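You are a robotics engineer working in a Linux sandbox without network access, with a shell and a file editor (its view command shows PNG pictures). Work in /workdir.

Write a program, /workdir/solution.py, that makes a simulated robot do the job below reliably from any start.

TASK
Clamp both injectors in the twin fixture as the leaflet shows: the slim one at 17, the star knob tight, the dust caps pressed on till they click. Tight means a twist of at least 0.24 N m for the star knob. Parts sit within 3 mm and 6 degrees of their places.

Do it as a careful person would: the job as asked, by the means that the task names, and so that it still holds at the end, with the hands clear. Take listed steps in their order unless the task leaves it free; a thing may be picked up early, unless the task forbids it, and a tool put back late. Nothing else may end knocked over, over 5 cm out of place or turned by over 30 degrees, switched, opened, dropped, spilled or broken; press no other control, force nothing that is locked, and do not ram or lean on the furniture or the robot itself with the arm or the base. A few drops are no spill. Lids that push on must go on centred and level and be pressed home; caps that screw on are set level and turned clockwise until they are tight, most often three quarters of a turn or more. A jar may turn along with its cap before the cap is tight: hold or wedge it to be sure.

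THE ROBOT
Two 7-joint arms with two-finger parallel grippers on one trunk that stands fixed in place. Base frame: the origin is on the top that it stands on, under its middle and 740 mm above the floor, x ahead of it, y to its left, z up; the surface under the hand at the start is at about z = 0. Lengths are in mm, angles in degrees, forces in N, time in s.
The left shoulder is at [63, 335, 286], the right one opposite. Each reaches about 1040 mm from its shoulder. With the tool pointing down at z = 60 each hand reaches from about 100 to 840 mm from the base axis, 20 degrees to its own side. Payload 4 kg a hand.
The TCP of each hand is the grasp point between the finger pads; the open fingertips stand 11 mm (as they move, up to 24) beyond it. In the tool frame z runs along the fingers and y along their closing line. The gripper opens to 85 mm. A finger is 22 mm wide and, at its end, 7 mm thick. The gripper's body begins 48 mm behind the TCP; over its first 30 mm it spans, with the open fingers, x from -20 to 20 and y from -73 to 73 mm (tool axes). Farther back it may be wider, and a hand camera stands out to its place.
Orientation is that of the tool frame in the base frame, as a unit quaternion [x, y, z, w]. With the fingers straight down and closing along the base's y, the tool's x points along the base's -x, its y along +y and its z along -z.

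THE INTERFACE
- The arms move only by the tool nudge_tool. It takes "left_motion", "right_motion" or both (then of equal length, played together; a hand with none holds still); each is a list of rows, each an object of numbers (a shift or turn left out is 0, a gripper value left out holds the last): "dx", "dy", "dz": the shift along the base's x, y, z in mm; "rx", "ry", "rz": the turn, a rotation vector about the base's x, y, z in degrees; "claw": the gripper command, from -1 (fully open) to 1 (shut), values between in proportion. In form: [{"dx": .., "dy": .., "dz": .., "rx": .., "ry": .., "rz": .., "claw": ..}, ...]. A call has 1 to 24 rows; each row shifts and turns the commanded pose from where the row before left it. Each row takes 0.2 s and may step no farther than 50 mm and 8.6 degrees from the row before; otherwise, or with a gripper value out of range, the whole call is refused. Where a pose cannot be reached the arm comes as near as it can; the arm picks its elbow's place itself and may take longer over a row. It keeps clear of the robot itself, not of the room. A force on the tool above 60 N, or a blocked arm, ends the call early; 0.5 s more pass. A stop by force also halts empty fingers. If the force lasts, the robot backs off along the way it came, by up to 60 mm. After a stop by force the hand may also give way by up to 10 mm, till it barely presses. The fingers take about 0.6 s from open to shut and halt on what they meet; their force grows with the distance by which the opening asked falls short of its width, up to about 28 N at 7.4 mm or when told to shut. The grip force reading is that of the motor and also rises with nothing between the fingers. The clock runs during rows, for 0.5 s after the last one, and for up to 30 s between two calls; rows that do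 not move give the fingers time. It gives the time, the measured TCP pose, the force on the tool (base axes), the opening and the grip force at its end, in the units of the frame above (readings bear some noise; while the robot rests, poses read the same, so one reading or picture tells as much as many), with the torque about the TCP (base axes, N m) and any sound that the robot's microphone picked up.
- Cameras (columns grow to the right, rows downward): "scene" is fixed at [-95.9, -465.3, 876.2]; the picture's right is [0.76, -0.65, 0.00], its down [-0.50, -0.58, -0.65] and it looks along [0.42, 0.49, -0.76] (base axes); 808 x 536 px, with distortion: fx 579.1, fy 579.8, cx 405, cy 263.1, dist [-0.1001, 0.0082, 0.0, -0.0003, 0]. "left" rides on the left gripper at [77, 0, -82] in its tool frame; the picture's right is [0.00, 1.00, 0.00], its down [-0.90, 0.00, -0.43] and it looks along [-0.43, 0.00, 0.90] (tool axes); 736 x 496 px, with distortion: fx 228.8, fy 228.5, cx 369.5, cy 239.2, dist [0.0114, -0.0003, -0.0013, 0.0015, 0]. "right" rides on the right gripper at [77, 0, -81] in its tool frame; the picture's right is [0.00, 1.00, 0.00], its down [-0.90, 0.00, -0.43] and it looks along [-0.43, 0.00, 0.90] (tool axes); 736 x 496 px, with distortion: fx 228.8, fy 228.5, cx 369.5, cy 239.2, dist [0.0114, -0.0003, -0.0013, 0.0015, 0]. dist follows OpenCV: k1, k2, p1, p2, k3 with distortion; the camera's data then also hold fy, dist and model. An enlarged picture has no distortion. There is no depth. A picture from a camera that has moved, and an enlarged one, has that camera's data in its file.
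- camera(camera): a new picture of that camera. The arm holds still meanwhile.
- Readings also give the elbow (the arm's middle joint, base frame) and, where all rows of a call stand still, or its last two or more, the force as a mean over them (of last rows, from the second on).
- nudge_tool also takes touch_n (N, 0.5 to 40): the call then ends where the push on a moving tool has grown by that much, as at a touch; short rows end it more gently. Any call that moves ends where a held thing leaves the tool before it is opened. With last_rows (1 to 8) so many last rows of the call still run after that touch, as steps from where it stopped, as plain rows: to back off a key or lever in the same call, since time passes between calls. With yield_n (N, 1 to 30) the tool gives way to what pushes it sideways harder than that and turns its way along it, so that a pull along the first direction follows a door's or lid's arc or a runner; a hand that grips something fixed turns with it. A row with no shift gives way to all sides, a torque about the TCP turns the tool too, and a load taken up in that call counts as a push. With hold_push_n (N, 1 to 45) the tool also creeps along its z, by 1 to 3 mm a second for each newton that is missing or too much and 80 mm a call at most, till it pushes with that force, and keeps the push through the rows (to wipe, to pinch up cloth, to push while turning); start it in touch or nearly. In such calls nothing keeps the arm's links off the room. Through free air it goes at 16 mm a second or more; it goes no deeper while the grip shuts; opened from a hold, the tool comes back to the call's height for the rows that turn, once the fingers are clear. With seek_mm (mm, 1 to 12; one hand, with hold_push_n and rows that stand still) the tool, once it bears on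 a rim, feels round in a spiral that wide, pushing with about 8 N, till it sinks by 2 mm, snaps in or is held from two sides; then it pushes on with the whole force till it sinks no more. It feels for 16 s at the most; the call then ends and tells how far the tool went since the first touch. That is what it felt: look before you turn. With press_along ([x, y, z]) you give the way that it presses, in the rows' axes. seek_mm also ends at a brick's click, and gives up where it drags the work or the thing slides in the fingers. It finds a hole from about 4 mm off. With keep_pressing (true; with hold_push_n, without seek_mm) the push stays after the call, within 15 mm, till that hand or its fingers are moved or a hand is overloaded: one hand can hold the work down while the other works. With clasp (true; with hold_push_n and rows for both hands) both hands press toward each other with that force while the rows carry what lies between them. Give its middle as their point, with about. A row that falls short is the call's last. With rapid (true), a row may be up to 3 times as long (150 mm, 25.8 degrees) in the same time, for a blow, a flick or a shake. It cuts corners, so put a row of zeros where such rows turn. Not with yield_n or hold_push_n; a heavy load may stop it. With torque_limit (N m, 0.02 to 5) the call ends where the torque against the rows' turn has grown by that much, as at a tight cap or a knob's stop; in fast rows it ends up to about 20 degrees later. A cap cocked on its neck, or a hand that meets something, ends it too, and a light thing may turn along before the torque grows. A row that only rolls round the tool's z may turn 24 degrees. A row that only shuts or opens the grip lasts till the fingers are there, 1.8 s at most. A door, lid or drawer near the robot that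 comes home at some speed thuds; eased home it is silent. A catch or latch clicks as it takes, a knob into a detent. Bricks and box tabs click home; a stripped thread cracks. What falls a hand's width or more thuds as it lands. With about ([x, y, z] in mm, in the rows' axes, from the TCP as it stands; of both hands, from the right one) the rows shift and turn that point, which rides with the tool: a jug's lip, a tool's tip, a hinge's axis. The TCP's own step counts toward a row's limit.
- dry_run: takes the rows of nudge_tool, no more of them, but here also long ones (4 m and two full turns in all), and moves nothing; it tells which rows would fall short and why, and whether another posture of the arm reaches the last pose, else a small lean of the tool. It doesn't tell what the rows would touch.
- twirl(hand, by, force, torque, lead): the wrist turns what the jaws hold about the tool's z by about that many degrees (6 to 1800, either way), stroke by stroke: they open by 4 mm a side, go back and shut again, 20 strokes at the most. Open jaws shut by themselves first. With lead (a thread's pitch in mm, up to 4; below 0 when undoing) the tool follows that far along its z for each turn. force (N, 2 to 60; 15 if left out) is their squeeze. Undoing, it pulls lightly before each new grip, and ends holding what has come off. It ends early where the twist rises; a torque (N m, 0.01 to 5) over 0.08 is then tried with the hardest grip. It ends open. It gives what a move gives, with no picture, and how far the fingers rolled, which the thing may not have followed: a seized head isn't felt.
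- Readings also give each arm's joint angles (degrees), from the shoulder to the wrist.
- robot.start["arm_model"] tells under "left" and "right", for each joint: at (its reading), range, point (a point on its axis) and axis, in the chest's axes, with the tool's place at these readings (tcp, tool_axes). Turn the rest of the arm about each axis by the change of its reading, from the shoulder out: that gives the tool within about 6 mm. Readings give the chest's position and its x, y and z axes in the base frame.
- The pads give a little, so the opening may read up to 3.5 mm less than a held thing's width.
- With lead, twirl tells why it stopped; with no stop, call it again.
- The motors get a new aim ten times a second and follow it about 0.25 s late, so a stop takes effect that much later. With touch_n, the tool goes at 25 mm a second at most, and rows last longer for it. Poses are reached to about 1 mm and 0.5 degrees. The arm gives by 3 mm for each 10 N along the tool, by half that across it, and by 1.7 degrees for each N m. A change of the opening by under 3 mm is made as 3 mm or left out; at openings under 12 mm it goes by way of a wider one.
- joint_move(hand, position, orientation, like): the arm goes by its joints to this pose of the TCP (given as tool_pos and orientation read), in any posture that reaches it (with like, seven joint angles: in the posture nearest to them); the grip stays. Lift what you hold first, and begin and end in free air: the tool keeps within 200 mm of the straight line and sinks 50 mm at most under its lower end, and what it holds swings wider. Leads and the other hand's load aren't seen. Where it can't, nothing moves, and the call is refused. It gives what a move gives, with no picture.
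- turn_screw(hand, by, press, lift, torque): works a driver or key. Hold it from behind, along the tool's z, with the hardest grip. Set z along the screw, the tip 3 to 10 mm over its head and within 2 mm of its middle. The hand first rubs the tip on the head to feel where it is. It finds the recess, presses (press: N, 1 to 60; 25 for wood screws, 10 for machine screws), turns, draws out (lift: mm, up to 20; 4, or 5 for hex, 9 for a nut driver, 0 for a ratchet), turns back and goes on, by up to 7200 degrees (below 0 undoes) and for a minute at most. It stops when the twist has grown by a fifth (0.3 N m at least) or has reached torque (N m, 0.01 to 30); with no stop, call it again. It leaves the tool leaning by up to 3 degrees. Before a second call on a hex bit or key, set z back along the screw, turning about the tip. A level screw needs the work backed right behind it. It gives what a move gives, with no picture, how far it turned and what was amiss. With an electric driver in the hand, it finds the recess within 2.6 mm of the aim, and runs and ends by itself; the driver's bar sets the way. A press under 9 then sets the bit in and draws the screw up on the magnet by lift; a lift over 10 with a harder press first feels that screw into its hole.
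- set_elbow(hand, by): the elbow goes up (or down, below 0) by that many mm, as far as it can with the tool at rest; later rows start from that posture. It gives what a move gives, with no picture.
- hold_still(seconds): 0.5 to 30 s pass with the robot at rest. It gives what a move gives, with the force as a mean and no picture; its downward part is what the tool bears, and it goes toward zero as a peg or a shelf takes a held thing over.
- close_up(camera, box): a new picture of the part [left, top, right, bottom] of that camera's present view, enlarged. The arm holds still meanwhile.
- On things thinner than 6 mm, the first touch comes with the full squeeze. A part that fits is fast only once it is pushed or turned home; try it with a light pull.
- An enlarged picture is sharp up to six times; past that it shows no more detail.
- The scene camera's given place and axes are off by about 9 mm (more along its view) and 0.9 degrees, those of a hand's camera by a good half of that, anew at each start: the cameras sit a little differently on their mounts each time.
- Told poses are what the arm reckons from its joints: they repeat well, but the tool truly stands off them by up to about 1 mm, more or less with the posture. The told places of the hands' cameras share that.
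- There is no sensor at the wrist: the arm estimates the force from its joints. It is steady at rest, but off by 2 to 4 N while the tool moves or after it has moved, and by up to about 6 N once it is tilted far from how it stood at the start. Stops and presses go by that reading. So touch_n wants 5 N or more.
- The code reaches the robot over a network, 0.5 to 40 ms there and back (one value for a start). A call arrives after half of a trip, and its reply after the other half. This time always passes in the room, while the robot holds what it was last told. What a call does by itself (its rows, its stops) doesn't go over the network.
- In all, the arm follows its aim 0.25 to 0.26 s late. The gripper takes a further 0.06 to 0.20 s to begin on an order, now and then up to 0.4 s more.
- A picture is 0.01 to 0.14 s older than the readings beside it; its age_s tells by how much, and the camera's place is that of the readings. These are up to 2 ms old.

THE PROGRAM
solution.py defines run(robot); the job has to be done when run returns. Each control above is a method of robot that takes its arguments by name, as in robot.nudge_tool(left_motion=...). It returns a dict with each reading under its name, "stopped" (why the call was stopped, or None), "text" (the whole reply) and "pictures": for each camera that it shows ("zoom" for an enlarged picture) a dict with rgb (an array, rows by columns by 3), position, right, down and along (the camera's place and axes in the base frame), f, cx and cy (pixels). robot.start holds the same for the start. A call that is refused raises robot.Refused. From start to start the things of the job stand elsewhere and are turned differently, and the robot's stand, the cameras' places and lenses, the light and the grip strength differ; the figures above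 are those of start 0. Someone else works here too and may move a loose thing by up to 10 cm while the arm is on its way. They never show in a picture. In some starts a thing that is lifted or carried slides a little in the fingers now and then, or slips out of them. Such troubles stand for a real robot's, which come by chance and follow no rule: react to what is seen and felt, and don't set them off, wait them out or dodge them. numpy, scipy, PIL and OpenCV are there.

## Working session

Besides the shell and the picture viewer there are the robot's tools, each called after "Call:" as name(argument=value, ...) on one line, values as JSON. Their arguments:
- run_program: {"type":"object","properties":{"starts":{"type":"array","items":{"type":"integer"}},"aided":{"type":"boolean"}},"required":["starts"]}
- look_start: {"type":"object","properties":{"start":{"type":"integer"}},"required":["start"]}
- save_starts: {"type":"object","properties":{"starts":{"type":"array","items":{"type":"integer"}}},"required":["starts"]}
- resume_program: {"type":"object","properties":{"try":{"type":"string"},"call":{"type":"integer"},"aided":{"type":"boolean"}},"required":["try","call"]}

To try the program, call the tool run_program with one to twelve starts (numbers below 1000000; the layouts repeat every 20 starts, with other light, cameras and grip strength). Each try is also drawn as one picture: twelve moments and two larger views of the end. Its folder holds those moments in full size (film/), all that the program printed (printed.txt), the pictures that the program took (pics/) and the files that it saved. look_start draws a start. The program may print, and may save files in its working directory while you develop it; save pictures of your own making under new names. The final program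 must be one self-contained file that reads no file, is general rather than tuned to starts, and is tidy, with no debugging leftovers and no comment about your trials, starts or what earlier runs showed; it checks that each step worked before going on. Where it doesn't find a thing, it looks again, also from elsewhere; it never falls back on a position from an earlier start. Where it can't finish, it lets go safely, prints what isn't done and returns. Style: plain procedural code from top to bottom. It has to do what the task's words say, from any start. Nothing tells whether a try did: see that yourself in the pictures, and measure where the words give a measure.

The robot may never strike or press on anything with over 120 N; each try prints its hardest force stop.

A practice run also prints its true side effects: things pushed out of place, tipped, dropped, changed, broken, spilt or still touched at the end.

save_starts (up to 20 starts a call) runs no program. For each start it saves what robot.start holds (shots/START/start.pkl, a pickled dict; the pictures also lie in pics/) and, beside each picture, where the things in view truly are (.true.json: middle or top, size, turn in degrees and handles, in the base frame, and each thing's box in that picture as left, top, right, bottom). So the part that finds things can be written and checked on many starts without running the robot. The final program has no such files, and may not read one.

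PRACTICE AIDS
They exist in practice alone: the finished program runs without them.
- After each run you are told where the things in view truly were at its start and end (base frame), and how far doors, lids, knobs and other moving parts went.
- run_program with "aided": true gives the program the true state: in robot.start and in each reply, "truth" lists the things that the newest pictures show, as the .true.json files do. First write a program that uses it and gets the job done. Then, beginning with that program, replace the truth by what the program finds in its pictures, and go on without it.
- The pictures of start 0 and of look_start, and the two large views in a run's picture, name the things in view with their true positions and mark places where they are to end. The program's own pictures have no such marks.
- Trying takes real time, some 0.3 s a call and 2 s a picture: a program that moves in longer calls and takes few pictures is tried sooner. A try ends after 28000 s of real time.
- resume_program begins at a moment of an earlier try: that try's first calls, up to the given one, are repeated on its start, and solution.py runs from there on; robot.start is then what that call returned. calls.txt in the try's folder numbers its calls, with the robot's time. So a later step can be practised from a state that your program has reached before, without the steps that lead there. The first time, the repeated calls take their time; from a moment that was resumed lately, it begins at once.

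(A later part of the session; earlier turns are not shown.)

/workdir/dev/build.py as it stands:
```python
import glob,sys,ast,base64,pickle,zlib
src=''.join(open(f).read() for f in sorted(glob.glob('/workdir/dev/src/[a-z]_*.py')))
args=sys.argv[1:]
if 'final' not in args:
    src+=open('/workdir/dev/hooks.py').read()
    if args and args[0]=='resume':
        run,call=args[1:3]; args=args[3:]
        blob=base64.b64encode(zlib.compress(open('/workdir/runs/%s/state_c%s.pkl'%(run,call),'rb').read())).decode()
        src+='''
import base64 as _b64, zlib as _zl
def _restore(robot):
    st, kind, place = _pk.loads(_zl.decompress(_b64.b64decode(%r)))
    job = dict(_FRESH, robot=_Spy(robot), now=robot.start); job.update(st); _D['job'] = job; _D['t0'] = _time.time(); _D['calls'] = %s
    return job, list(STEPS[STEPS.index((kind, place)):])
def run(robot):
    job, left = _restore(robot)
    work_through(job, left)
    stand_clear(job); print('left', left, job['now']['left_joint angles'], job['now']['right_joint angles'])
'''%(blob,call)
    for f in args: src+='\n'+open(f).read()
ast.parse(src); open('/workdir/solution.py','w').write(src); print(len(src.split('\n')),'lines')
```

```bash
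cd /workdir; sed -n 1600,1960p solution.py
```

```text
    """A stroke of the shut fingertips that slides a part which can't be gripped into the open, or lays it flat."""
    maps, points = obstacle_maps(job), hand_points(0)
    items = screens_for(job, thing) + [ROBOT, (WALL, job["wall"])]
    for rear, direction, distance in push_lines(job, thing, items):
        strokes, ways = [], itertools.product(SHOULDERS, range(0, 360, 30), (0, -30, 30, 50), (0, -7, 7), (18, 32))
        for hand, swing, tilt, side, gap in ways:
            axes, tip = pointing(direction + swing, tilt), rear + turn(z=direction) @ (-gap, side, -20)
            start = kept_above((tip - fingertip(0) * axes[:, 2], axes), 0, rear[2])
            end = shifted(start, (distance + gap - 9) * turn(z=direction)[:, 0])
            cost = max(strain(hand, start), strain(hand, end))
            cost += (abs(tilt) + gap) / 5 + abs(side) + 4 * bool(swing % 90)
            if cost < np.inf and room(maps, points, start) >= 3:
                strokes.append((cost + repeats(job, start), hand, start, end))
        for _, hand, start, end in sorted(strokes, key=lambda stroke: stroke[0]):
            if not any(runs_into(items, to_world(tool, points), 2) for tool in straight(start, end, 12)):
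                make_way_for(job, hand)
                if can_visit(job, hand, [start, end]):
                    job["tried"].append(start)
                    return hand, start, end
    return None


# ---------------------------------------------------------------- handling a part

TOUCH = 7.0
TIGHT, PITCH = 0.4, 1.5


def held_pose(job, hand):
    return compose(tool_pose(job, hand), job["held"]["in_hand"])


def is_holding(job, hand):
    """Tells by the opening whether the part is still in the fingers, and notes it as lost if not."""
    thing = job["held"]
    if thing and ("left the tool" in job["now"]["text"] or abs(opening(job, hand) - thing["width"]) > 3.5):
        lose(job, thing, middle_of(thing["kind"], held_pose(job, hand)))
        job["held"] = None
        set_opening(job, hand, max(opening(job, hand), thing["width"]) + 9)
    return job["held"] is not None


def let_go(job, hand, height):
    set_opening(job, hand, job["held"]["width"] + 9)
    job["held"] = None
    rise(job, hand, height, 20)


def lift_off(thing):
    """How far a part has to rise straight before it is free."""
    return 56 if "injector" in thing["kind"] and is_level(thing["pose"]) else 15


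def squared(in_hand, grip):
    """A part's pose in the tool frame once the pads have centred it and set it square."""
    held_at, axis = to_world(in_hand, grip["at"] * UP), in_hand[1][:, 2]
    swing = turn_onto(axis, axis * ((0, 1, 0) if grip["endwise"] else (1, 0, 1)))
    return held_at * (1, 0, 1) + swing @ (in_hand[0] - held_at), swing @ in_hand[1]


def pick_up(job, plan, thing):
    """Takes a part as planned, if it is still where the plan has it."""
    hand, grip, kind, expected = plan["hand"], dict(plan["grip"]), thing["kind"], thing["pose"]
    if kind == "washer" and grip["floor"] < 2:  # The fingertips have to brush the table to get hold of it.
        grip["floor"] -= 1.5
    set_opening(job, hand, grip["width"] + grip["spare"])
    if not travel(job, hand, shifted(plan["pick"], HOVER * UP)):
        return False
    if not measure_resting(job, hand, thing, 12):
        lose(job, thing, middle_of(kind, expected))
        return False
    if np.linalg.norm(thing["pose"][0] - expected[0]) > 7 or is_level(thing["pose"]) != is_level(expected):
        job["tried"].pop()
        return False
    goal = grip_pose(kind, thing["pose"], grip)
    glide(job, hand, shifted(goal, (HOVER - 10) * UP))
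    glide(job, hand, goal, 5, touch_n=9)
    if tool_pose(job, hand)[0][2] > goal[0][2] + 3 or not measure_resting(job, hand, thing, 4):
        rise(job, hand, HOVER)
        return False
    settle(job, hand, grip_pose(kind, thing["pose"], grip))
    set_opening(job, hand, 0)
    job["held"] = thing
    in_hand = squared(compose(inverse(tool_pose(job, hand)), thing["pose"]), grip)
    thing.update(hand=hand, looks=0, width=grip["width"], in_hand=in_hand)
    if not is_holding(job, hand):
        rise(job, hand, HOVER)
        return False
    rise(job, hand, lift_off(thing), 8)
    return is_holding(job, hand)


def carrying_pose(job, hand, target):
    """The tool's pose, turned as little as can be, that brings the held part to a target pose."""
    axes, tool = held_pose(job, hand)[1], tool_pose(job, hand)
    righting = turn_onto(axes[:, 2], target[1][:, 2])
    if job["held"]["kind"] == "bridge":
        righting = turn(z=(heading(target[1][:, 0]) - heading(axes[:, 0]) + 90) % 180 - 90) @ righting
    return target[0] - righting @ tool[1] @ job["held"]["in_hand"][0], righting @ tool[1]


def has_room(job, maps, pose, planned):
    """Tells whether the hand has room at a corrected pose. A small correction needs no new check."""
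    points = hand_points(job["held"]["width"], job["held"]["width"] + 9)
    return np.linalg.norm(turn_vector(pose[1] @ planned[1].T)) < 6 or room(maps(), points, pose) > 0


def set_down(job, hand, end, target):
    """Carries the held part to where it is to rest, lowers it until it touches, and lets go."""
    thing = job["held"]
    kind, height = thing["kind"], lift_off(dict(thing, pose=target)) + 20
    arrived = travel(job, hand, shifted(end, height * UP))
    if not (is_holding(job, hand) and arrived):
        return
    measure_held(take_picture(job, hand, corners_of(kind, held_pose(job, hand), 10)), thing)
    goal = kept_above(carrying_pose(job, hand, target), thing["width"], 0)
    if not has_room(job, lambda: obstacle_maps(job, thing), shifted(goal, 3 * UP), end):
        goal = end
    glide(job, hand, shifted(goal, (height - 10) * UP), 10)
    if is_holding(job, hand):
        glide(job, hand, shifted(goal, -5 * UP), 3, touch_n=TOUCH)
    if is_holding(job, hand):
        thing["pose"] = target
        let_go(job, hand, HOVER)


def push_out(job, thing):
    """Pushes a part that can't be gripped where it is, if there is a way to. It then has to be looked for again."""
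    stroke, place = plan_push(job, thing), middle_of(thing["kind"], thing["pose"])
    if stroke:
        hand, start, end = stroke
        set_opening(job, hand, 0)
        if travel(job, hand, shifted(start, 30 * UP)) and glide(job, hand, start, 5, touch_n=9):
            glide(job, hand, end, 5, touch_n=14)
            place = place + tool_pose(job, hand)[0] - start[0]
            glide(job, hand, start, 10)
        rise(job, hand, 30)
    lose(job, thing, place)
    return stroke is not None


def line_up(job, hand, place):
    """Measures the held part and its seat, and returns the seat's pose once the part hangs straight over it."""
    thing = job["held"]
    kind, part = thing["kind"], PARTS[thing["kind"]]
    for _ in range(4):
        over = held_pose(job, hand)
        mouth = np.r_[over[0][:2], part["mouth"] - 10] + grid((25, 25, 0), 25)
        lowered = corners_of(kind, shifted(over, -15 * UP))
        view = take_picture(job, hand, np.r_[corners_of(kind, over, 8), lowered, mouth])
        if not measure_held(view, thing):
            return None
        target = measure_target(job, view, thing, place)
        goal = carrying_pose(job, hand, shifted(target, (part["mouth"] + 30 - part["seat"]) * UP))
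        change = compose(inverse(tool_pose(job, hand)), goal)
        if np.linalg.norm(turn_vector(change[1])) < 2.5 and np.linalg.norm(change[0]) < 6:
            return target
        home = kept_above(carrying_pose(job, hand, target), thing["width"], part.get("rim", 0) + 3)
        if not has_room(job, lambda: seat_maps(job, thing, place), home, tool_pose(job, hand)):
            return None
        glide(job, hand, goal, 10)
        if not is_holding(job, hand):
            return None
    return None


def lower_into_seat(job, hand, place):
    """Lowers the held part until it touches, and tells whether that is at the height of its seat."""
    kind = job["held"]["kind"]
    part = PARTS[kind]
    for attempt in range(4):
        target = line_up(job, hand, place)
        if target is None:
            return False
        seated = carrying_pose(job, hand, shifted(target, thread_of(kind)))
        home = kept_above(seated, job["held"]["width"], part.get("rim", 0))
        above = shifted(carrying_pose(job, hand, target), (part["mouth"] + 4 - part["seat"]) * UP)
        glide(job, hand, shifted(above, 6 * UP), 10)
        glide(job, hand, above, 5, touch_n=TOUCH)
        settle(job, hand, above)
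        for push in (TOUCH, 14.0, None)[:2 + (attempt > 0)]:
            if not is_holding(job, hand):
                return False
            if push:
                glide(job, hand, shifted(home, -4 * UP), 3, touch_n=push)
            else:
                feel_for_hole(job, hand)
            if tool_pose(job, hand)[0][2] < home[0][2] + (3.0 if kind == "cap" else 1.6):
                return is_holding(job, hand)
        glide(job, hand, shifted(above, 26 * UP), 8)
        if not is_holding(job, hand):
            return False
    return False


def feel_for_hole(job, hand):
    """Lets the held part, which bears on a rim, feel round for the way in."""
    still = {hand + "_motion": [{}, {}]}
    job["now"] = job["robot"].nudge_tool(**still, hold_push_n=10, seek_mm=4, press_along=[0, 0, -1])


def press_cap(job, hand):
    """Pushes the held cap on until it clicks."""
    for _ in range(4):
        if "snap" in job["heard"] or not is_holding(job, hand):
            break
        glide(job, hand, shifted(tool_pose(job, hand), -5 * UP), 1, touch_n=16)
    return "snap" in job["heard"]


def return_to_knob(job, hand, pose):
    """Sets the open hand square round the knob again, with the elbow up. It comes from above if it has strayed."""
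    if opening(job, hand) < job["held"]["width"] + 10:
        set_opening(job, hand, job["held"]["width"] + 16)
    if np.linalg.norm(tool_pose(job, hand)[0] - pose[0]) > 6:
        rise(job, hand, 40)
        glide(job, hand, shifted(pose, 30 * UP))
    if abs(job["now"][hand + "_joint angles"][2]) > 25:
        job["now"] = job["robot"].set_elbow(hand=hand, by=200)
    glide(job, hand, pose, 5, touch_n=9)


def tighten_knob(job, hand):
    """Turns the knob down its thread, turn by turn, until the twist is well over what counts as tight."""
    start, misses = tool_pose(job, hand), 0
    for turns in range(1, 13):
        job["now"] = job["robot"].twirl(hand=hand, by=360, force=15, torque=TIGHT, lead=PITCH)
        if "torque asked" in job["now"]["text"]:
            return True
        misses = misses + 1 if opening(job, hand) < 20 else 0
        if misses > 1 and not is_holding(job, hand):
            break
        return_to_knob(job, hand, shifted(start, -min(turns * PITCH, THREAD_DEPTH) * UP))
    return False


def fit_part(job, plan, place):
    """Carries the held part to its seat, puts it in, and checks it there."""
    hand, thing = plan["hand"], job["held"]
    kind = thing["kind"]
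    height = PARTS[kind]["mouth"] + 30 - compose(plan["end"], thing["in_hand"])[0][2]
    arrived = travel(job, hand, shifted(plan["end"], height * UP))
    job["heard"] = ""
    if not (is_holding(job, hand) and arrived and lower_into_seat(job, hand, place)):
        return
    fast = press_cap(job, hand) if kind == "cap" else tighten_knob(job, hand) if kind == "knob" else True
    if job["held"]:
        let_go(job, hand, 50)
        thing["pose"] = seat_pose(job, hand, kind, place)
        if is_seated(job, hand, thing, place) and fast:
            thing["seated"] = place
        elif kind == "knob":  # It is on the thread, so it must not be pulled at.
            thing["seated"] = None
        else:
            lose(job, thing, thing["pose"][0])


# ---------------------------------------------------------------- the job

def loose_parts(job, kind):
    """The parts of a kind that aren't seated: fallen ones first, as they may be in the way."""
    loose = [thing for thing in job["things"] if thing["kind"] == kind and "seated" not in thing]
    return sorted(loose, key=lambda thing: "fell" not in thing)


def is_done(job, kind, place):
    return any(thing["kind"] == kind and thing.get("seated") == place for thing in job["things"])


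def find_what_is_missing(job, kind):
    """Looks near by for each part that has just gone, and everywhere if the needed kind isn't at hand."""
    for lost in [lost for lost in job["lost"] if not lost["looks"]]:
        look_again(job, lost)
    if not loose_parts(job, kind) and count_of(job, kind) < sum(other == kind for other, _ in STEPS):
        if kind in HOLDER_OF and not any(lost["kind"] == kind and lost["looks"] % 2 for lost in job["lost"]):
            look_for_holder(job, kind)
        if not loose_parts(job, kind):
            if not any(lost["kind"] == kind for lost in job["lost"]):
                job["lost"].append({"kind": kind, "pose": None, "near": job["fixture"]["left"][0], "looks": 1})
            look_again(job, next(lost for lost in job["lost"] if lost["kind"] == kind))


def do_step(job, kind, place):
    """Gets one part into its seat, in as many carries as that takes."""
    misses = 0
    for _ in range(24):
        find_what_is_missing(job, kind)
        if is_done(job, kind, place) or misses > 2 or job["held"]:
            break
        options = ((thing, plan_carry(job, thing, place)) for thing in loose_parts(job, kind))
        thing, plan = next((option for option in options if option[1]), (None, None))
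        if plan is None:
            misses += not any([push_out(job, thing) for thing in loose_parts(job, kind)])
        elif pick_up(job, plan, thing):
            if plan["target"] is None:
                fit_part(job, plan, place)
            else:
                set_down(job, plan["hand"], plan["end"], plan["target"])
            if job["held"]:
                set_down(job, plan["hand"], plan["pick"], thing["pose"])
            if is_done(job, kind, place):
                break
    return is_done(job, kind, place)


def new_job(robot):
    """Everything that is known about the robot and the table."""
    lenses = {hand: {"f": picture["f"], "centre": np.array([picture["cx"], picture["cy"]]),
                     "size": np.array(picture["rgb"].shape[1::-1]), "bias": np.zeros(3), "errors": np.zeros(7)}
              for hand, picture in robot.start["pictures"].items() if hand in SHOULDERS}
    return {"robot": robot, "now": robot.start, "heard": "", "parked": set(), "lenses": lenses, "fixture": {},
            "things": [], "held": None, "lost": [], "tried": [], "wall": standing(TABLE[..., 0].max(), 0),
            "clutter": np.zeros(TABLE.shape[:2], np.float32)}


def size_up(job):
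    """Calibrates the cameras and maps the table, in two attempts at most. Tells whether the fixture was found."""
    views = get_bearings(job) or get_bearings(job)
    if views:
        take_stock(job, views)
    return bool(views)


def work_through(job, steps):
    """Does the steps in their order and strikes them off, up to the first one that fails."""
    while steps and do_step(job, *steps[0]):
        steps.pop(0)


def stand_clear(job):
    """Lowers what is still held until it rests on something, lets go, and takes both hands aside."""
    if job["held"]:
        hand = job["held"]["hand"]
        lowest = corners_of(job["held"]["kind"], held_pose(job, hand))[:, 2].min()
        glide(job, hand, shifted(tool_pose(job, hand), -(lowest + 3) * UP), 4, touch_n=TOUCH)
        let_go(job, hand, HOVER)
    for hand in SHOULDERS:
        park(job, hand)


def run(robot):
    job, steps = new_job(robot), list(STEPS)
    try:
        if size_up(job):
            work_through(job, steps)
        else:
            print("The fixture wasn't found.")
    except robot.Refused as refusal:
        print("The robot refused a move:", refusal)
    stand_clear(job)
    if steps:
        print("Not done:", ", ".join(f"{kind} {PLACE_NAMES[place]}" for kind, place in steps))
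    else:
        print("Both injectors are clamped, the knob is tight and both caps have clicked.")
```

```bash
cd /workdir; tail -c 120 dev/src/d_arm.py | cat -A | tail -3; printf '\n\n' >> dev/src/d_arm.py; python3 dev/build.py final; grep -n -B3 '^# ------' solution.py | grep -v '^--$' | awk 'NR%4==2 || NR%4==3' | grep -v -- '-$' ; python3 - <<'E'
import re
s=open('/workdir/solution.py').read()
print([w for w in ('open(','truth','_D[','print(','import ') for _ in [0] if w in s], s.count('print('), max(map(len,s.split('\n'))))
print(re.findall(r'\bopen\(.*',s), re.findall(r'^import.*|^from.*',s,re.M))
E
md5sum solution.py; cp solution.py dev/final_v1.py
```

```text
    park(job, "right" if hand == "left" else "left")$
    if is_flipped(job, hand):$
        park(job, hand)$
1956 lines
15-from scipy.spatial.transform import Rotation
['print(', 'import '] 4 120
[] ['import functools', 'import itertools', 'import cv2', 'import numpy as np', 'from scipy import ndimage', 'from scipy.spatial.transform import Rotation']
f4a8ea09037a69150aa3d6fabdc97652  solution.py
```

Call:
run_program(starts=[203,204,205,206,207,210,211,212])

```text
start 203: the program ran to its end; ended at 863 s after 395 calls; force stops 0; side effects: none; picture: runs/031_start203/film.png
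truly, at the start (base frame, mm): spray chamber middle [314.0, 163.0, 30.0], turned 78.0 degrees; nozzle seat ring middle [418.0, 316.0, 5.0], turned -123.0 degrees; narrow clamping sleeve middle [105.0, 68.0, 16.0], turned 164.0 degrees; slim injector middle [310.0, 329.0, 64.0], turned -120.0 degrees; spray chamber middle [205.0, 27.0, 30.0], turned -73.0 degrees; nozzle seat ring middle [376.0, 419.0, 5.0], turned 52.0 degrees; wide clamping sleeve middle [421.0, -132.0, 16.0], turned -19.0 degrees; thick injector middle [276.0, 270.0, 64.0], turned -120.0 degrees; clamp bridge middle [463.0, -258.0, 18.0], turned -96.0 degrees; clamp washer middle [386.0, -203.0, 14.0], turned -69.0 degrees; inlet dust cap middle [174.0, -431.0, 8.0], turned 52.0 degrees; inlet dust cap middle [204.0, -263.0, 8.0], turned -116.0 degrees; star knob middle [336.0, -324.0, 15.0], turned -172.0 degrees; washer perch middle [386.0, -203.0, 6.0], turned -69.0 degrees; clamp rest middle [463.0, -258.0, 7.0], turned -96.0 degrees; injector fixture leaflet middle [600.0, 79.0, 133.0], turned -82.0 degrees
truly, at the end (base frame, mm): spray chamber middle [335.0, 47.0, 44.0], turned -172.0 degrees; nozzle seat ring middle [335.0, -57.0, 48.0], turned -87.0 degrees; narrow clamping sleeve middle [335.0, 47.0, 70.0], turned -94.0 degrees; slim injector middle [335.0, 47.0, 95.0], turned 141.0 degrees; spray chamber middle [335.0, -57.0, 44.0], turned -161.0 degrees; nozzle seat ring middle [335.0, 47.0, 48.0], turned 39.0 degrees; wide clamping sleeve middle [335.0, -57.0, 70.0], turned -10.0 degrees; thick injector middle [335.0, -57.0, 95.0], turned -95.0 degrees; clamp bridge middle [336.0, -5.0, 128.0], turned 90.0 degrees; clamp washer middle [335.0, -5.0, 135.0], turned -80.0 degrees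; inlet dust cap middle [335.0, -57.0, 149.0], turned 0.0 degrees; inlet dust cap middle [335.0, 47.0, 149.0], turned -75.0 degrees; star knob middle [335.0, -5.0, 152.0], turned -118.0 degrees; spacer collar middle [275.0, -605.0, 5.0], turned -90.0 degrees; square-bore drive hub middle [305.0, -725.0, 13.0], turned -78.0 degrees; thread guard cap middle [350.0, -600.0, 7.0], turned -90.0 degrees
Both injectors are clamped, the knob is tight and both caps have clicked.

start 204: the program ran to its end; ended at 800 s after 385 calls; force stops 0; side effects: none; picture: runs/031_start204/film.png
truly, at the start (base frame, mm): spray chamber middle [450.0, 82.0, 30.0], turned -132.0 degrees; nozzle seat ring middle [355.0, 552.0, 5.0], turned -27.0 degrees; narrow clamping sleeve middle [125.0, 169.0, 16.0], turned 146.0 degrees; slim injector middle [327.0, 484.0, 64.0], turned -86.0 degrees; spray chamber middle [151.0, 369.0, 30.0], turned 7.0 degrees; nozzle seat ring middle [258.0, 340.0, 5.0], turned 29.0 degrees; wide clamping sleeve middle [87.0, 3.0, 16.0], turned -147.0 degrees; thick injector middle [332.0, 416.0, 64.0], turned -86.0 degrees; clamp bridge middle [450.0, -34.0, 18.0], turned -95.0 degrees; clamp washer middle [336.0, 34.0, 14.0], turned -61.0 degrees; inlet dust cap middle [276.0, -15.0, 8.0], turned 57.0 degrees; inlet dust cap middle [433.0, -144.0, 8.0], turned 19.0 degrees; star knob middle [323.0, -96.0, 15.0], turned 76.0 degrees; washer perch middle [336.0, 34.0, 6.0], turned -61.0 degrees; clamp rest middle [450.0, -34.0, 7.0], turned -95.0 degrees; injector fixture leaflet middle [607.0, 229.0, 133.0], turned -88.0 degrees
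truly, at the end (base frame, mm): spray chamber middle [335.0, 247.0, 44.0], turned -51.0 degrees; nozzle seat ring middle [335.0, 143.0, 48.0], turned 179.0 degrees; narrow clamping sleeve middle [335.0, 247.0, 70.0], turned -46.0 degrees; slim injector middle [335.0, 247.0, 95.0], turned -90.0 degrees; spray chamber middle [335.0, 143.0, 44.0], turned -45.0 degrees; nozzle seat ring middle [335.0, 247.0, 48.0], turned 142.0 degrees; wide clamping sleeve middle [336.0, 143.0, 70.0], turned 63.0 degrees; thick injector middle [336.0, 143.0, 95.0], turned 170.0 degrees; clamp bridge middle [335.0, 195.0, 128.0], turned -90.0 degrees; clamp washer middle [335.0, 195.0, 135.0], turned 7.0 degrees; inlet dust cap middle [336.0, 143.0, 149.0], turned -12.0 degrees; inlet dust cap middle [335.0, 247.0, 149.0], turned 49.0 degrees; star knob middle [335.0, 195.0, 152.0], turned 81.0 degrees; square-bore drive hub middle [305.0, -525.0, 13.0], turned -78.0 degrees; injector rack middle [330.0, 449.0, 26.0], turned -86.0 degrees; spacer collar middle [275.0, -405.0, 5.0], turned -90.0 degrees
Both injectors are clamped, the knob is tight and both caps have clicked.

start 205: the program ran to its end; ended at 794 s after 369 calls; force stops 0; side effects: none; picture: runs/031_start205/film.png
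truly, at the start (base frame, mm): spray chamber middle [216.0, 207.0, 30.0], turned 95.0 degrees; nozzle seat ring middle [160.0, 58.0, 5.0], turned 21.0 degrees; narrow clamping sleeve middle [460.0, 59.0, 16.0], turned 165.0 degrees; slim injector middle [437.0, 287.0, 64.0], turned -104.0 degrees; spray chamber middle [338.0, 164.0, 30.0], turned -120.0 degrees; nozzle seat ring middle [453.0, 117.0, 5.0], turned -36.0 degrees; wide clamping sleeve middle [438.0, -71.0, 16.0], turned 14.0 degrees; thick injector middle [421.0, 221.0, 64.0], turned -104.0 degrees; clamp bridge middle [438.0, -225.0, 18.0], turned -100.0 degrees; clamp washer middle [243.0, -114.0, 14.0], turned -96.0 degrees; inlet dust cap middle [181.0, -217.0, 8.0], turned -83.0 degrees; inlet dust cap middle [178.0, -408.0, 8.0], turned 90.0 degrees; star knob middle [290.0, -294.0, 15.0], turned -87.0 degrees; clamp rest middle [438.0, -225.0, 7.0], turned -100.0 degrees; injector fixture leaflet middle [618.0, -11.0, 133.0], turned -92.0 degrees; washer perch middle [243.0, -114.0, 6.0], turned -96.0 degrees
truly, at the end (base frame, mm): spray chamber middle [335.0, -57.0, 44.0], turned 1.0 degrees; nozzle seat ring middle [336.0, -57.0, 48.0], turned -21.0 degrees; narrow clamping sleeve middle [335.0, 47.0, 70.0], turned 175.0 degrees; slim injector middle [336.0, 46.0, 95.0], turned -90.0 degrees; spray chamber middle [335.0, 47.0, 44.0], turned -61.0 degrees; nozzle seat ring middle [335.0, 47.0, 48.0], turned -46.0 degrees; wide clamping sleeve middle [336.0, -57.0, 70.0], turned 24.0 degrees; thick injector middle [336.0, -57.0, 95.0], turned 179.0 degrees; clamp bridge middle [336.0, -5.0, 128.0], turned -90.0 degrees; clamp washer middle [335.0, -5.0, 135.0], turned -100.0 degrees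; inlet dust cap middle [336.0, -57.0, 149.0], turned 6.0 degrees; inlet dust cap middle [336.0, 46.0, 149.0], turned 110.0 degrees; star knob middle [335.0, -5.0, 152.0], turned -113.0 degrees; spacer collar middle [275.0, -605.0, 5.0], turned -90.0 degrees; square-bore drive hub middle [305.0, -725.0, 13.0], turned -78.0 degrees; thread guard cap middle [350.0, -600.0, 7.0], turned -90.0 degrees
Both injectors are clamped, the knob is tight and both caps have clicked.

start 206: the program ran to its end; ended at 838 s after 409 calls; force stops 0; side effects: none; picture: runs/031_start206/film.png
truly, at the start (base frame, mm): spray chamber middle [302.0, 411.0, 30.0], turned 6.0 degrees; nozzle seat ring middle [225.0, 431.0, 5.0], turned -89.0 degrees; narrow clamping sleeve middle [500.0, -188.0, 16.0], turned -10.0 degrees; slim injector middle [489.0, 348.0, 64.0], turned -96.0 degrees; spray chamber middle [226.0, 90.0, 30.0], turned -83.0 degrees; nozzle seat ring middle [307.0, 329.0, 5.0], turned -132.0 degrees; wide clamping sleeve middle [215.0, -100.0, 16.0], turned 104.0 degrees; thick injector middle [482.0, 280.0, 64.0], turned -96.0 degrees; clamp bridge middle [415.0, -110.0, 18.0], turned -93.0 degrees; clamp washer middle [447.0, 46.0, 14.0], turned -105.0 degrees; inlet dust cap middle [284.0, -152.0, 8.0], turned -142.0 degrees; inlet dust cap middle [242.0, -278.0, 8.0], turned -19.0 degrees; star knob middle [243.0, -35.0, 15.0], turned 166.0 degrees; clamp rest middle [415.0, -110.0, 7.0], turned -93.0 degrees; washer perch middle [447.0, 46.0, 6.0], turned -105.0 degrees; injector fixture leaflet middle [629.0, 145.0, 133.0], turned -90.0 degrees
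truly, at the end (base frame, mm): spray chamber middle [335.0, 93.0, 44.0], turned -22.0 degrees; nozzle seat ring middle [335.0, 197.0, 48.0], turned 6.0 degrees; narrow clamping sleeve middle [335.0, 197.0, 70.0], turned 31.0 degrees; slim injector middle [336.0, 197.0, 95.0], turned -90.0 degrees; spray chamber middle [335.0, 197.0, 44.0], turned 55.0 degrees; nozzle seat ring middle [335.0, 93.0, 48.0], turned 173.0 degrees; wide clamping sleeve middle [335.0, 93.0, 70.0], turned -15.0 degrees; thick injector middle [335.0, 93.0, 95.0], turned -94.0 degrees; clamp bridge middle [335.0, 145.0, 128.0], turned -90.0 degrees; clamp washer middle [335.0, 145.0, 135.0], turned -156.0 degrees; inlet dust cap middle [336.0, 197.0, 149.0], turned -52.0 degrees; inlet dust cap middle [335.0, 93.0, 149.0], turned 72.0 degrees; star knob middle [335.0, 145.0, 152.0], turned 141.0 degrees; square-bore drive hub middle [305.0, -575.0, 13.0], turned -78.0 degrees; spacer collar middle [275.0, -455.0, 5.0], turned -90.0 degrees
Both injectors are clamped, the knob is tight and both caps have clicked.

start 207: the program ran to its end; ended at 847 s after 397 calls; force stops 0; side effects: none; picture: runs/031_start207/film.png
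truly, at the start (base frame, mm): spray chamber middle [230.0, -12.0, 30.0], turned 10.0 degrees; nozzle seat ring middle [274.0, 395.0, 5.0], turned 37.0 degrees; narrow clamping sleeve middle [481.0, 134.0, 16.0], turned 12.0 degrees; slim injector middle [373.0, 394.0, 64.0], turned -92.0 degrees; spray chamber middle [393.0, 238.0, 30.0], turned 117.0 degrees; nozzle seat ring middle [169.0, 191.0, 5.0], turned -16.0 degrees; wide clamping sleeve middle [230.0, -102.0, 16.0], turned -79.0 degrees; thick injector middle [371.0, 326.0, 64.0], turned -92.0 degrees; clamp bridge middle [462.0, -161.0, 18.0], turned -73.0 degrees; clamp washer middle [468.0, 25.0, 14.0], turned -109.0 degrees; inlet dust cap middle [203.0, -206.0, 8.0], turned -150.0 degrees; inlet dust cap middle [345.0, -265.0, 8.0], turned -162.0 degrees; star knob middle [299.0, -195.0, 15.0], turned -50.0 degrees; injector fixture leaflet middle [622.0, 78.0, 133.0], turned -91.0 degrees; injector rack middle [372.0, 358.0, 26.0], turned -92.0 degrees; clamp rest middle [462.0, -161.0, 7.0], turned -73.0 degrees
truly, at the end (base frame, mm): spray chamber middle [335.0, 147.0, 44.0], turned 99.0 degrees; nozzle seat ring middle [335.0, 43.0, 48.0], turned 119.0 degrees; narrow clamping sleeve middle [335.0, 147.0, 70.0], turned 73.0 degrees; slim injector middle [335.0, 147.0, 95.0], turned -99.0 degrees; spray chamber middle [335.0, 43.0, 44.0], turned 165.0 degrees; nozzle seat ring middle [335.0, 147.0, 48.0], turned 103.0 degrees; wide clamping sleeve middle [335.0, 44.0, 70.0], turned 20.0 degrees; thick injector middle [335.0, 44.0, 95.0], turned -169.0 degrees; clamp bridge middle [335.0, 95.0, 128.0], turned -90.0 degrees; clamp washer middle [335.0, 95.0, 135.0], turned -129.0 degrees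; inlet dust cap middle [335.0, 44.0, 149.0], turned -60.0 degrees; inlet dust cap middle [335.0, 147.0, 149.0], turned 17.0 degrees; star knob middle [335.0, 95.0, 152.0], turned -48.0 degrees; square-bore drive hub middle [305.0, -625.0, 13.0], turned -78.0 degrees; spacer collar middle [275.0, -505.0, 5.0], turned -90.0 degrees; thread guard cap middle [350.0, -500.0, 7.0], turned -90.0 degrees
Both injectors are clamped, the knob is tight and both caps have clicked.

start 210: the program ran to its end; ended at 835 s after 394 calls; force stops 0; side effects: none; picture: runs/031_start210/film.png
truly, at the start (base frame, mm): spray chamber middle [126.0, -95.0, 30.0], turned -83.0 degrees; nozzle seat ring middle [414.0, 81.0, 5.0], turned -178.0 degrees; narrow clamping sleeve middle [145.0, -39.0, 16.0], turned 161.0 degrees; slim injector middle [289.0, 278.0, 64.0], turned -64.0 degrees; spray chamber middle [355.0, 143.0, 30.0], turned -98.0 degrees; nozzle seat ring middle [262.0, 90.0, 5.0], turned 164.0 degrees; wide clamping sleeve middle [227.0, -94.0, 16.0], turned 48.0 degrees; thick injector middle [318.0, 217.0, 64.0], turned -64.0 degrees; clamp bridge middle [465.0, -291.0, 18.0], turned -109.0 degrees; clamp washer middle [236.0, -205.0, 14.0], turned -61.0 degrees; inlet dust cap middle [308.0, -367.0, 8.0], turned 121.0 degrees; inlet dust cap middle [375.0, -344.0, 8.0], turned 100.0 degrees; star knob middle [319.0, -251.0, 15.0], turned -49.0 degrees; injector fixture leaflet middle [572.0, 41.0, 133.0], turned -89.0 degrees; clamp rest middle [465.0, -291.0, 7.0], turned -109.0 degrees; drive pin middle [425.0, -597.0, 26.0], turned -90.0 degrees
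truly, at the end (base frame, mm): spray chamber middle [335.0, -57.0, 44.0], turned -173.0 degrees; nozzle seat ring middle [335.0, -57.0, 48.0], turned 162.0 degrees; narrow clamping sleeve middle [336.0, 47.0, 70.0], turned 121.0 degrees; slim injector middle [336.0, 47.0, 95.0], turned -90.0 degrees; spray chamber middle [335.0, 47.0, 44.0], turned -110.0 degrees; nozzle seat ring middle [336.0, 47.0, 48.0], turned -88.0 degrees; wide clamping sleeve middle [335.0, -58.0, 70.0], turned 37.0 degrees; thick injector middle [335.0, -58.0, 95.0], turned -90.0 degrees; clamp bridge middle [335.0, -5.0, 128.0], turned 90.0 degrees; clamp washer middle [335.0, -5.0, 135.0], turned 90.0 degrees; inlet dust cap middle [336.0, 47.0, 149.0], turned -179.0 degrees; inlet dust cap middle [335.0, -57.0, 149.0], turned 140.0 degrees; star knob middle [335.0, -5.0, 152.0], turned -14.0 degrees; spacer collar middle [275.0, -605.0, 5.0], turned -90.0 degrees; square-bore drive hub middle [305.0, -725.0, 13.0], turned -78.0 degrees; thread guard cap middle [350.0, -600.0, 7.0], turned -90.0 degrees
Both injectors are clamped, the knob is tight and both caps have clicked.

start 211: the program ran to its end; ended at 917 s after 453 calls; force stops 0; side effects: none; picture: runs/031_start211/film.png
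truly, at the start (base frame, mm): spray chamber middle [480.0, 318.0, 30.0], turned -67.0 degrees; nozzle seat ring middle [394.0, 617.0, 5.0], turned 38.0 degrees; narrow clamping sleeve middle [145.0, -10.0, 16.0], turned 174.0 degrees; slim injector middle [403.0, 478.0, 64.0], turned -87.0 degrees; spray chamber middle [158.0, 291.0, 30.0], turned -169.0 degrees; nozzle seat ring middle [548.0, 466.0, 5.0], turned 39.0 degrees; wide clamping sleeve middle [484.0, 104.0, 16.0], turned 162.0 degrees; thick injector middle [407.0, 410.0, 64.0], turned -87.0 degrees; clamp bridge middle [449.0, -102.0, 18.0], turned -91.0 degrees; clamp washer middle [442.0, 27.0, 14.0], turned -95.0 degrees; inlet dust cap middle [194.0, -198.0, 8.0], turned 49.0 degrees; inlet dust cap middle [208.0, -158.0, 8.0], turned 6.0 degrees; star knob middle [199.0, -17.0, 15.0], turned 6.0 degrees; washer perch middle [442.0, 27.0, 6.0], turned -95.0 degrees; clamp rest middle [449.0, -102.0, 7.0], turned -91.0 degrees; injector rack middle [405.0, 442.0, 26.0], turned -87.0 degrees
truly, at the end (base frame, mm): spray chamber middle [335.0, 247.0, 44.0], turned 94.0 degrees; nozzle seat ring middle [335.0, 143.0, 48.0], turned 33.0 degrees; narrow clamping sleeve middle [335.0, 247.0, 70.0], turned -95.0 degrees; slim injector middle [335.0, 246.0, 95.0], turned -90.0 degrees; spray chamber middle [335.0, 143.0, 44.0], turned 153.0 degrees; nozzle seat ring middle [335.0, 247.0, 48.0], turned 54.0 degrees; wide clamping sleeve middle [334.0, 144.0, 70.0], turned -142.0 degrees; thick injector middle [335.0, 144.0, 95.0], turned 35.0 degrees; clamp bridge middle [335.0, 195.0, 128.0], turned -90.0 degrees; clamp washer middle [335.0, 195.0, 135.0], turned -22.0 degrees; inlet dust cap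 middle [335.0, 144.0, 149.0], turned 141.0 degrees; star knob middle [335.0, 195.0, 152.0], turned 14.0 degrees; square-bore drive hub middle [305.0, -525.0, 13.0], turned -78.0 degrees; spacer collar middle [275.0, -405.0, 5.0], turned -90.0 degrees
Both injectors are clamped, the knob is tight and both caps have clicked.

start 212: the program ran to its end; ended at 789 s after 360 calls; force stops 0; side effects: none; picture: runs/031_start212/film.png
truly, at the start (base frame, mm): spray chamber middle [315.0, 184.0, 30.0], turned -144.0 degrees; nozzle seat ring middle [283.0, 343.0, 5.0], turned -11.0 degrees; narrow clamping sleeve middle [403.0, 27.0, 16.0], turned 35.0 degrees; slim injector middle [399.0, 286.0, 64.0], turned -88.0 degrees; spray chamber middle [115.0, 131.0, 30.0], turned 47.0 degrees; nozzle seat ring middle [198.0, 37.0, 5.0], turned -157.0 degrees; wide clamping sleeve middle [194.0, -329.0, 16.0], turned -52.0 degrees; thick injector middle [401.0, 218.0, 64.0], turned -88.0 degrees; clamp bridge middle [469.0, -300.0, 18.0], turned -83.0 degrees; clamp washer middle [377.0, -154.0, 14.0], turned -88.0 degrees; inlet dust cap middle [219.0, -400.0, 8.0], turned -27.0 degrees; inlet dust cap middle [282.0, -444.0, 8.0], turned -61.0 degrees; star knob middle [190.0, -217.0, 15.0], turned -72.0 degrees; clamp rest middle [469.0, -300.0, 7.0], turned -83.0 degrees; washer perch middle [377.0, -154.0, 6.0], turned -88.0 degrees; injector fixture leaflet middle [591.0, 73.0, 133.0], turned -82.0 degrees
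truly, at the end (base frame, mm): spray chamber middle [335.0, 47.0, 44.0], turned 130.0 degrees; nozzle seat ring middle [336.0, -57.0, 48.0], turned -39.0 degrees; narrow clamping sleeve middle [335.0, 47.0, 70.0], turned -35.0 degrees; slim injector middle [335.0, 47.0, 95.0], turned -91.0 degrees; spray chamber middle [335.0, -57.0, 44.0], turned -25.0 degrees; nozzle seat ring middle [335.0, 47.0, 48.0], turned -1.0 degrees; wide clamping sleeve middle [336.0, -57.0, 70.0], turned -141.0 degrees; thick injector middle [336.0, -56.0, 95.0], turned -91.0 degrees; clamp bridge middle [335.0, -4.0, 128.0], turned 90.0 degrees; clamp washer middle [335.0, -5.0, 135.0], turned -162.0 degrees; inlet dust cap middle [335.0, 47.0, 149.0], turned 112.0 degrees; inlet dust cap middle [336.0, -56.0, 149.0], turned 18.0 degrees; star knob middle [335.0, -5.0, 152.0], turned -61.0 degrees; spacer collar middle [275.0, -605.0, 5.0], turned -90.0 degrees; square-bore drive hub middle [305.0, -725.0, 13.0], turned -78.0 degrees; thread guard cap middle [350.0, -600.0, 7.0], turned -90.0 degrees
Both injectors are clamped, the knob is tight and both caps have clicked.
```

View /workdir/runs/031_start211/film.png

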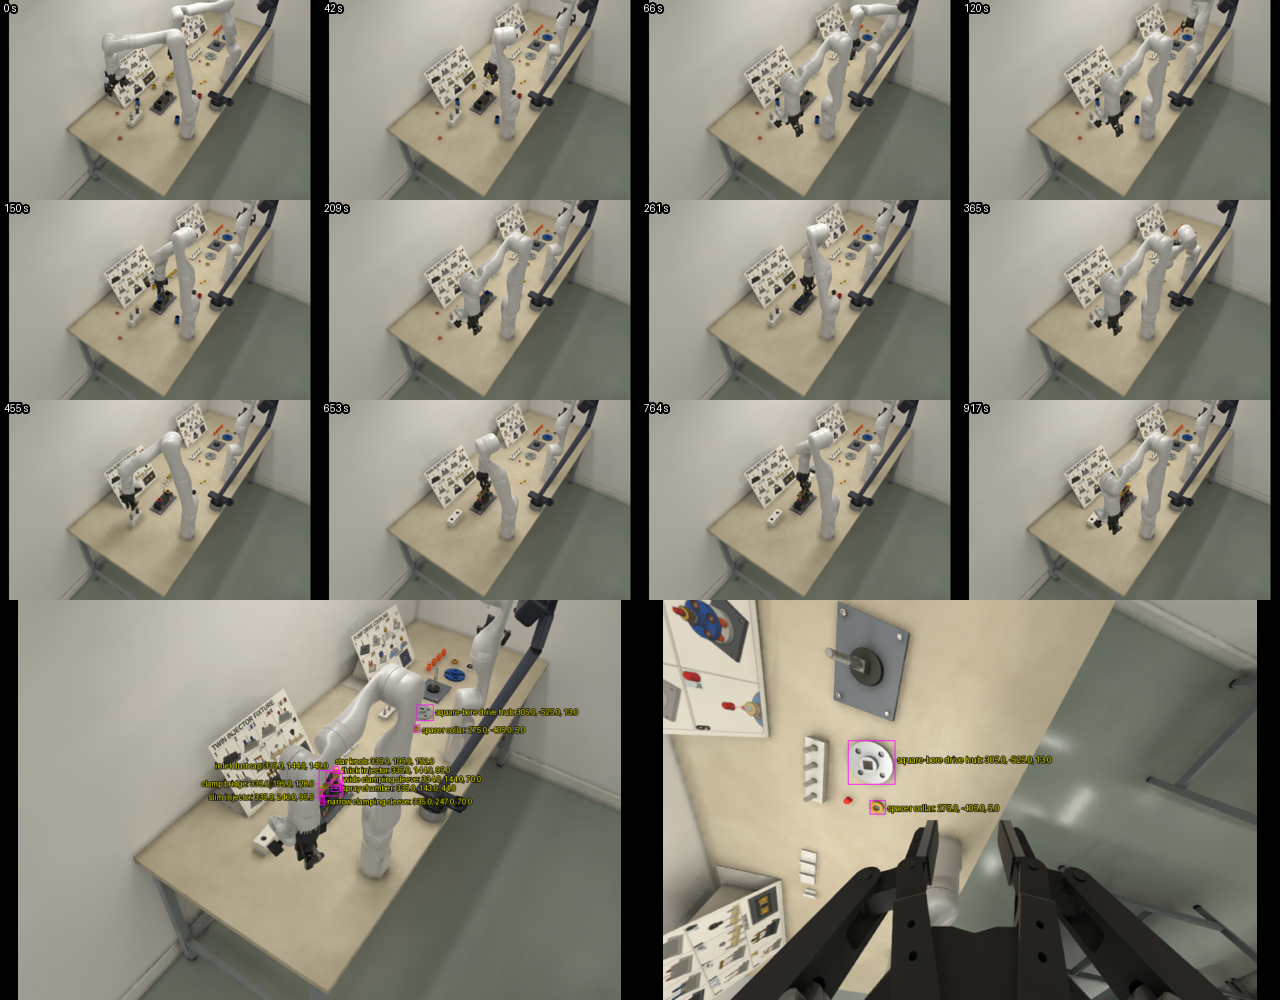

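```bash
cd /workdir; ls runs/031_start211 runs/031_start211/film; ls runs/031_start211/pics | tail -8; tail -30 runs/031_start211/calls.txt | cut -c1-220
```

```text
runs/031_start211:
calls.txt
film
film.png
pics
printed.txt
solution.py

runs/031_start211/film:
00_0s.png
01_42s.png
02_66s.png
03_120s.png
04_150s.png
05_209s.png
06_261s.png
07_365s.png
08_455s.png
09_653s.png
10_764s.png
11_917s.png
485_zoom.json
485_zoom.png
488_zoom.json
488_zoom.png
495_zoom.json
495_zoom.png
502_zoom.json
502_zoom.png
424 873.9 s nudge_tool
425 874.8 s nudge_tool
426 876.9 s nudge_tool
427 878.8 s nudge_tool
428 880.2 s nudge_tool
429 881.5 s nudge_tool
430 881.5 s close_up
431 882.6 s dry_run
432 883.5 s nudge_tool
433 888.3 s nudge_tool
434 888.3 s close_up
435 889.3 s nudge_tool
436 892.2 s nudge_tool
437 892.2 s close_up
438 893.3 s nudge_tool
439 894.2 s nudge_tool
440 895.1 s nudge_tool
441 896.0 s nudge_tool
442 897.1 s nudge_tool
443 901.2 s nudge_tool
444 901.3 s close_up
445 902.8 s nudge_tool
446 903.9 s nudge_tool
447 906.0 s nudge_tool
448 907.9 s nudge_tool
449 909.2 s nudge_tool
450 910.5 s nudge_tool
451 910.5 s close_up
452 916.1 s nudge_tool
453 916.8 s nudge_tool
```

```bash
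cd /workdir; python3 - <<'E'
from PIL import Image
import glob
fs=sorted(glob.glob('runs/031_start211/pics/*_zoom.png'))[-6:]
print(fs)
ims=[Image.open(f).convert('RGB').resize((552,372)) for f in fs]
m=Image.new('RGB',(552*3,372*2))
for i,im in enumerate(ims): m.paste(im,(552*(i%3),372*(i//3)))
m.save('pics/m211.png')
E
```

```text
['runs/031_start211/pics/470_zoom.png', 'runs/031_start211/pics/481_zoom.png', 'runs/031_start211/pics/485_zoom.png', 'runs/031_start211/pics/488_zoom.png', 'runs/031_start211/pics/495_zoom.png', 'runs/031_start211/pics/502_zoom.png']
```

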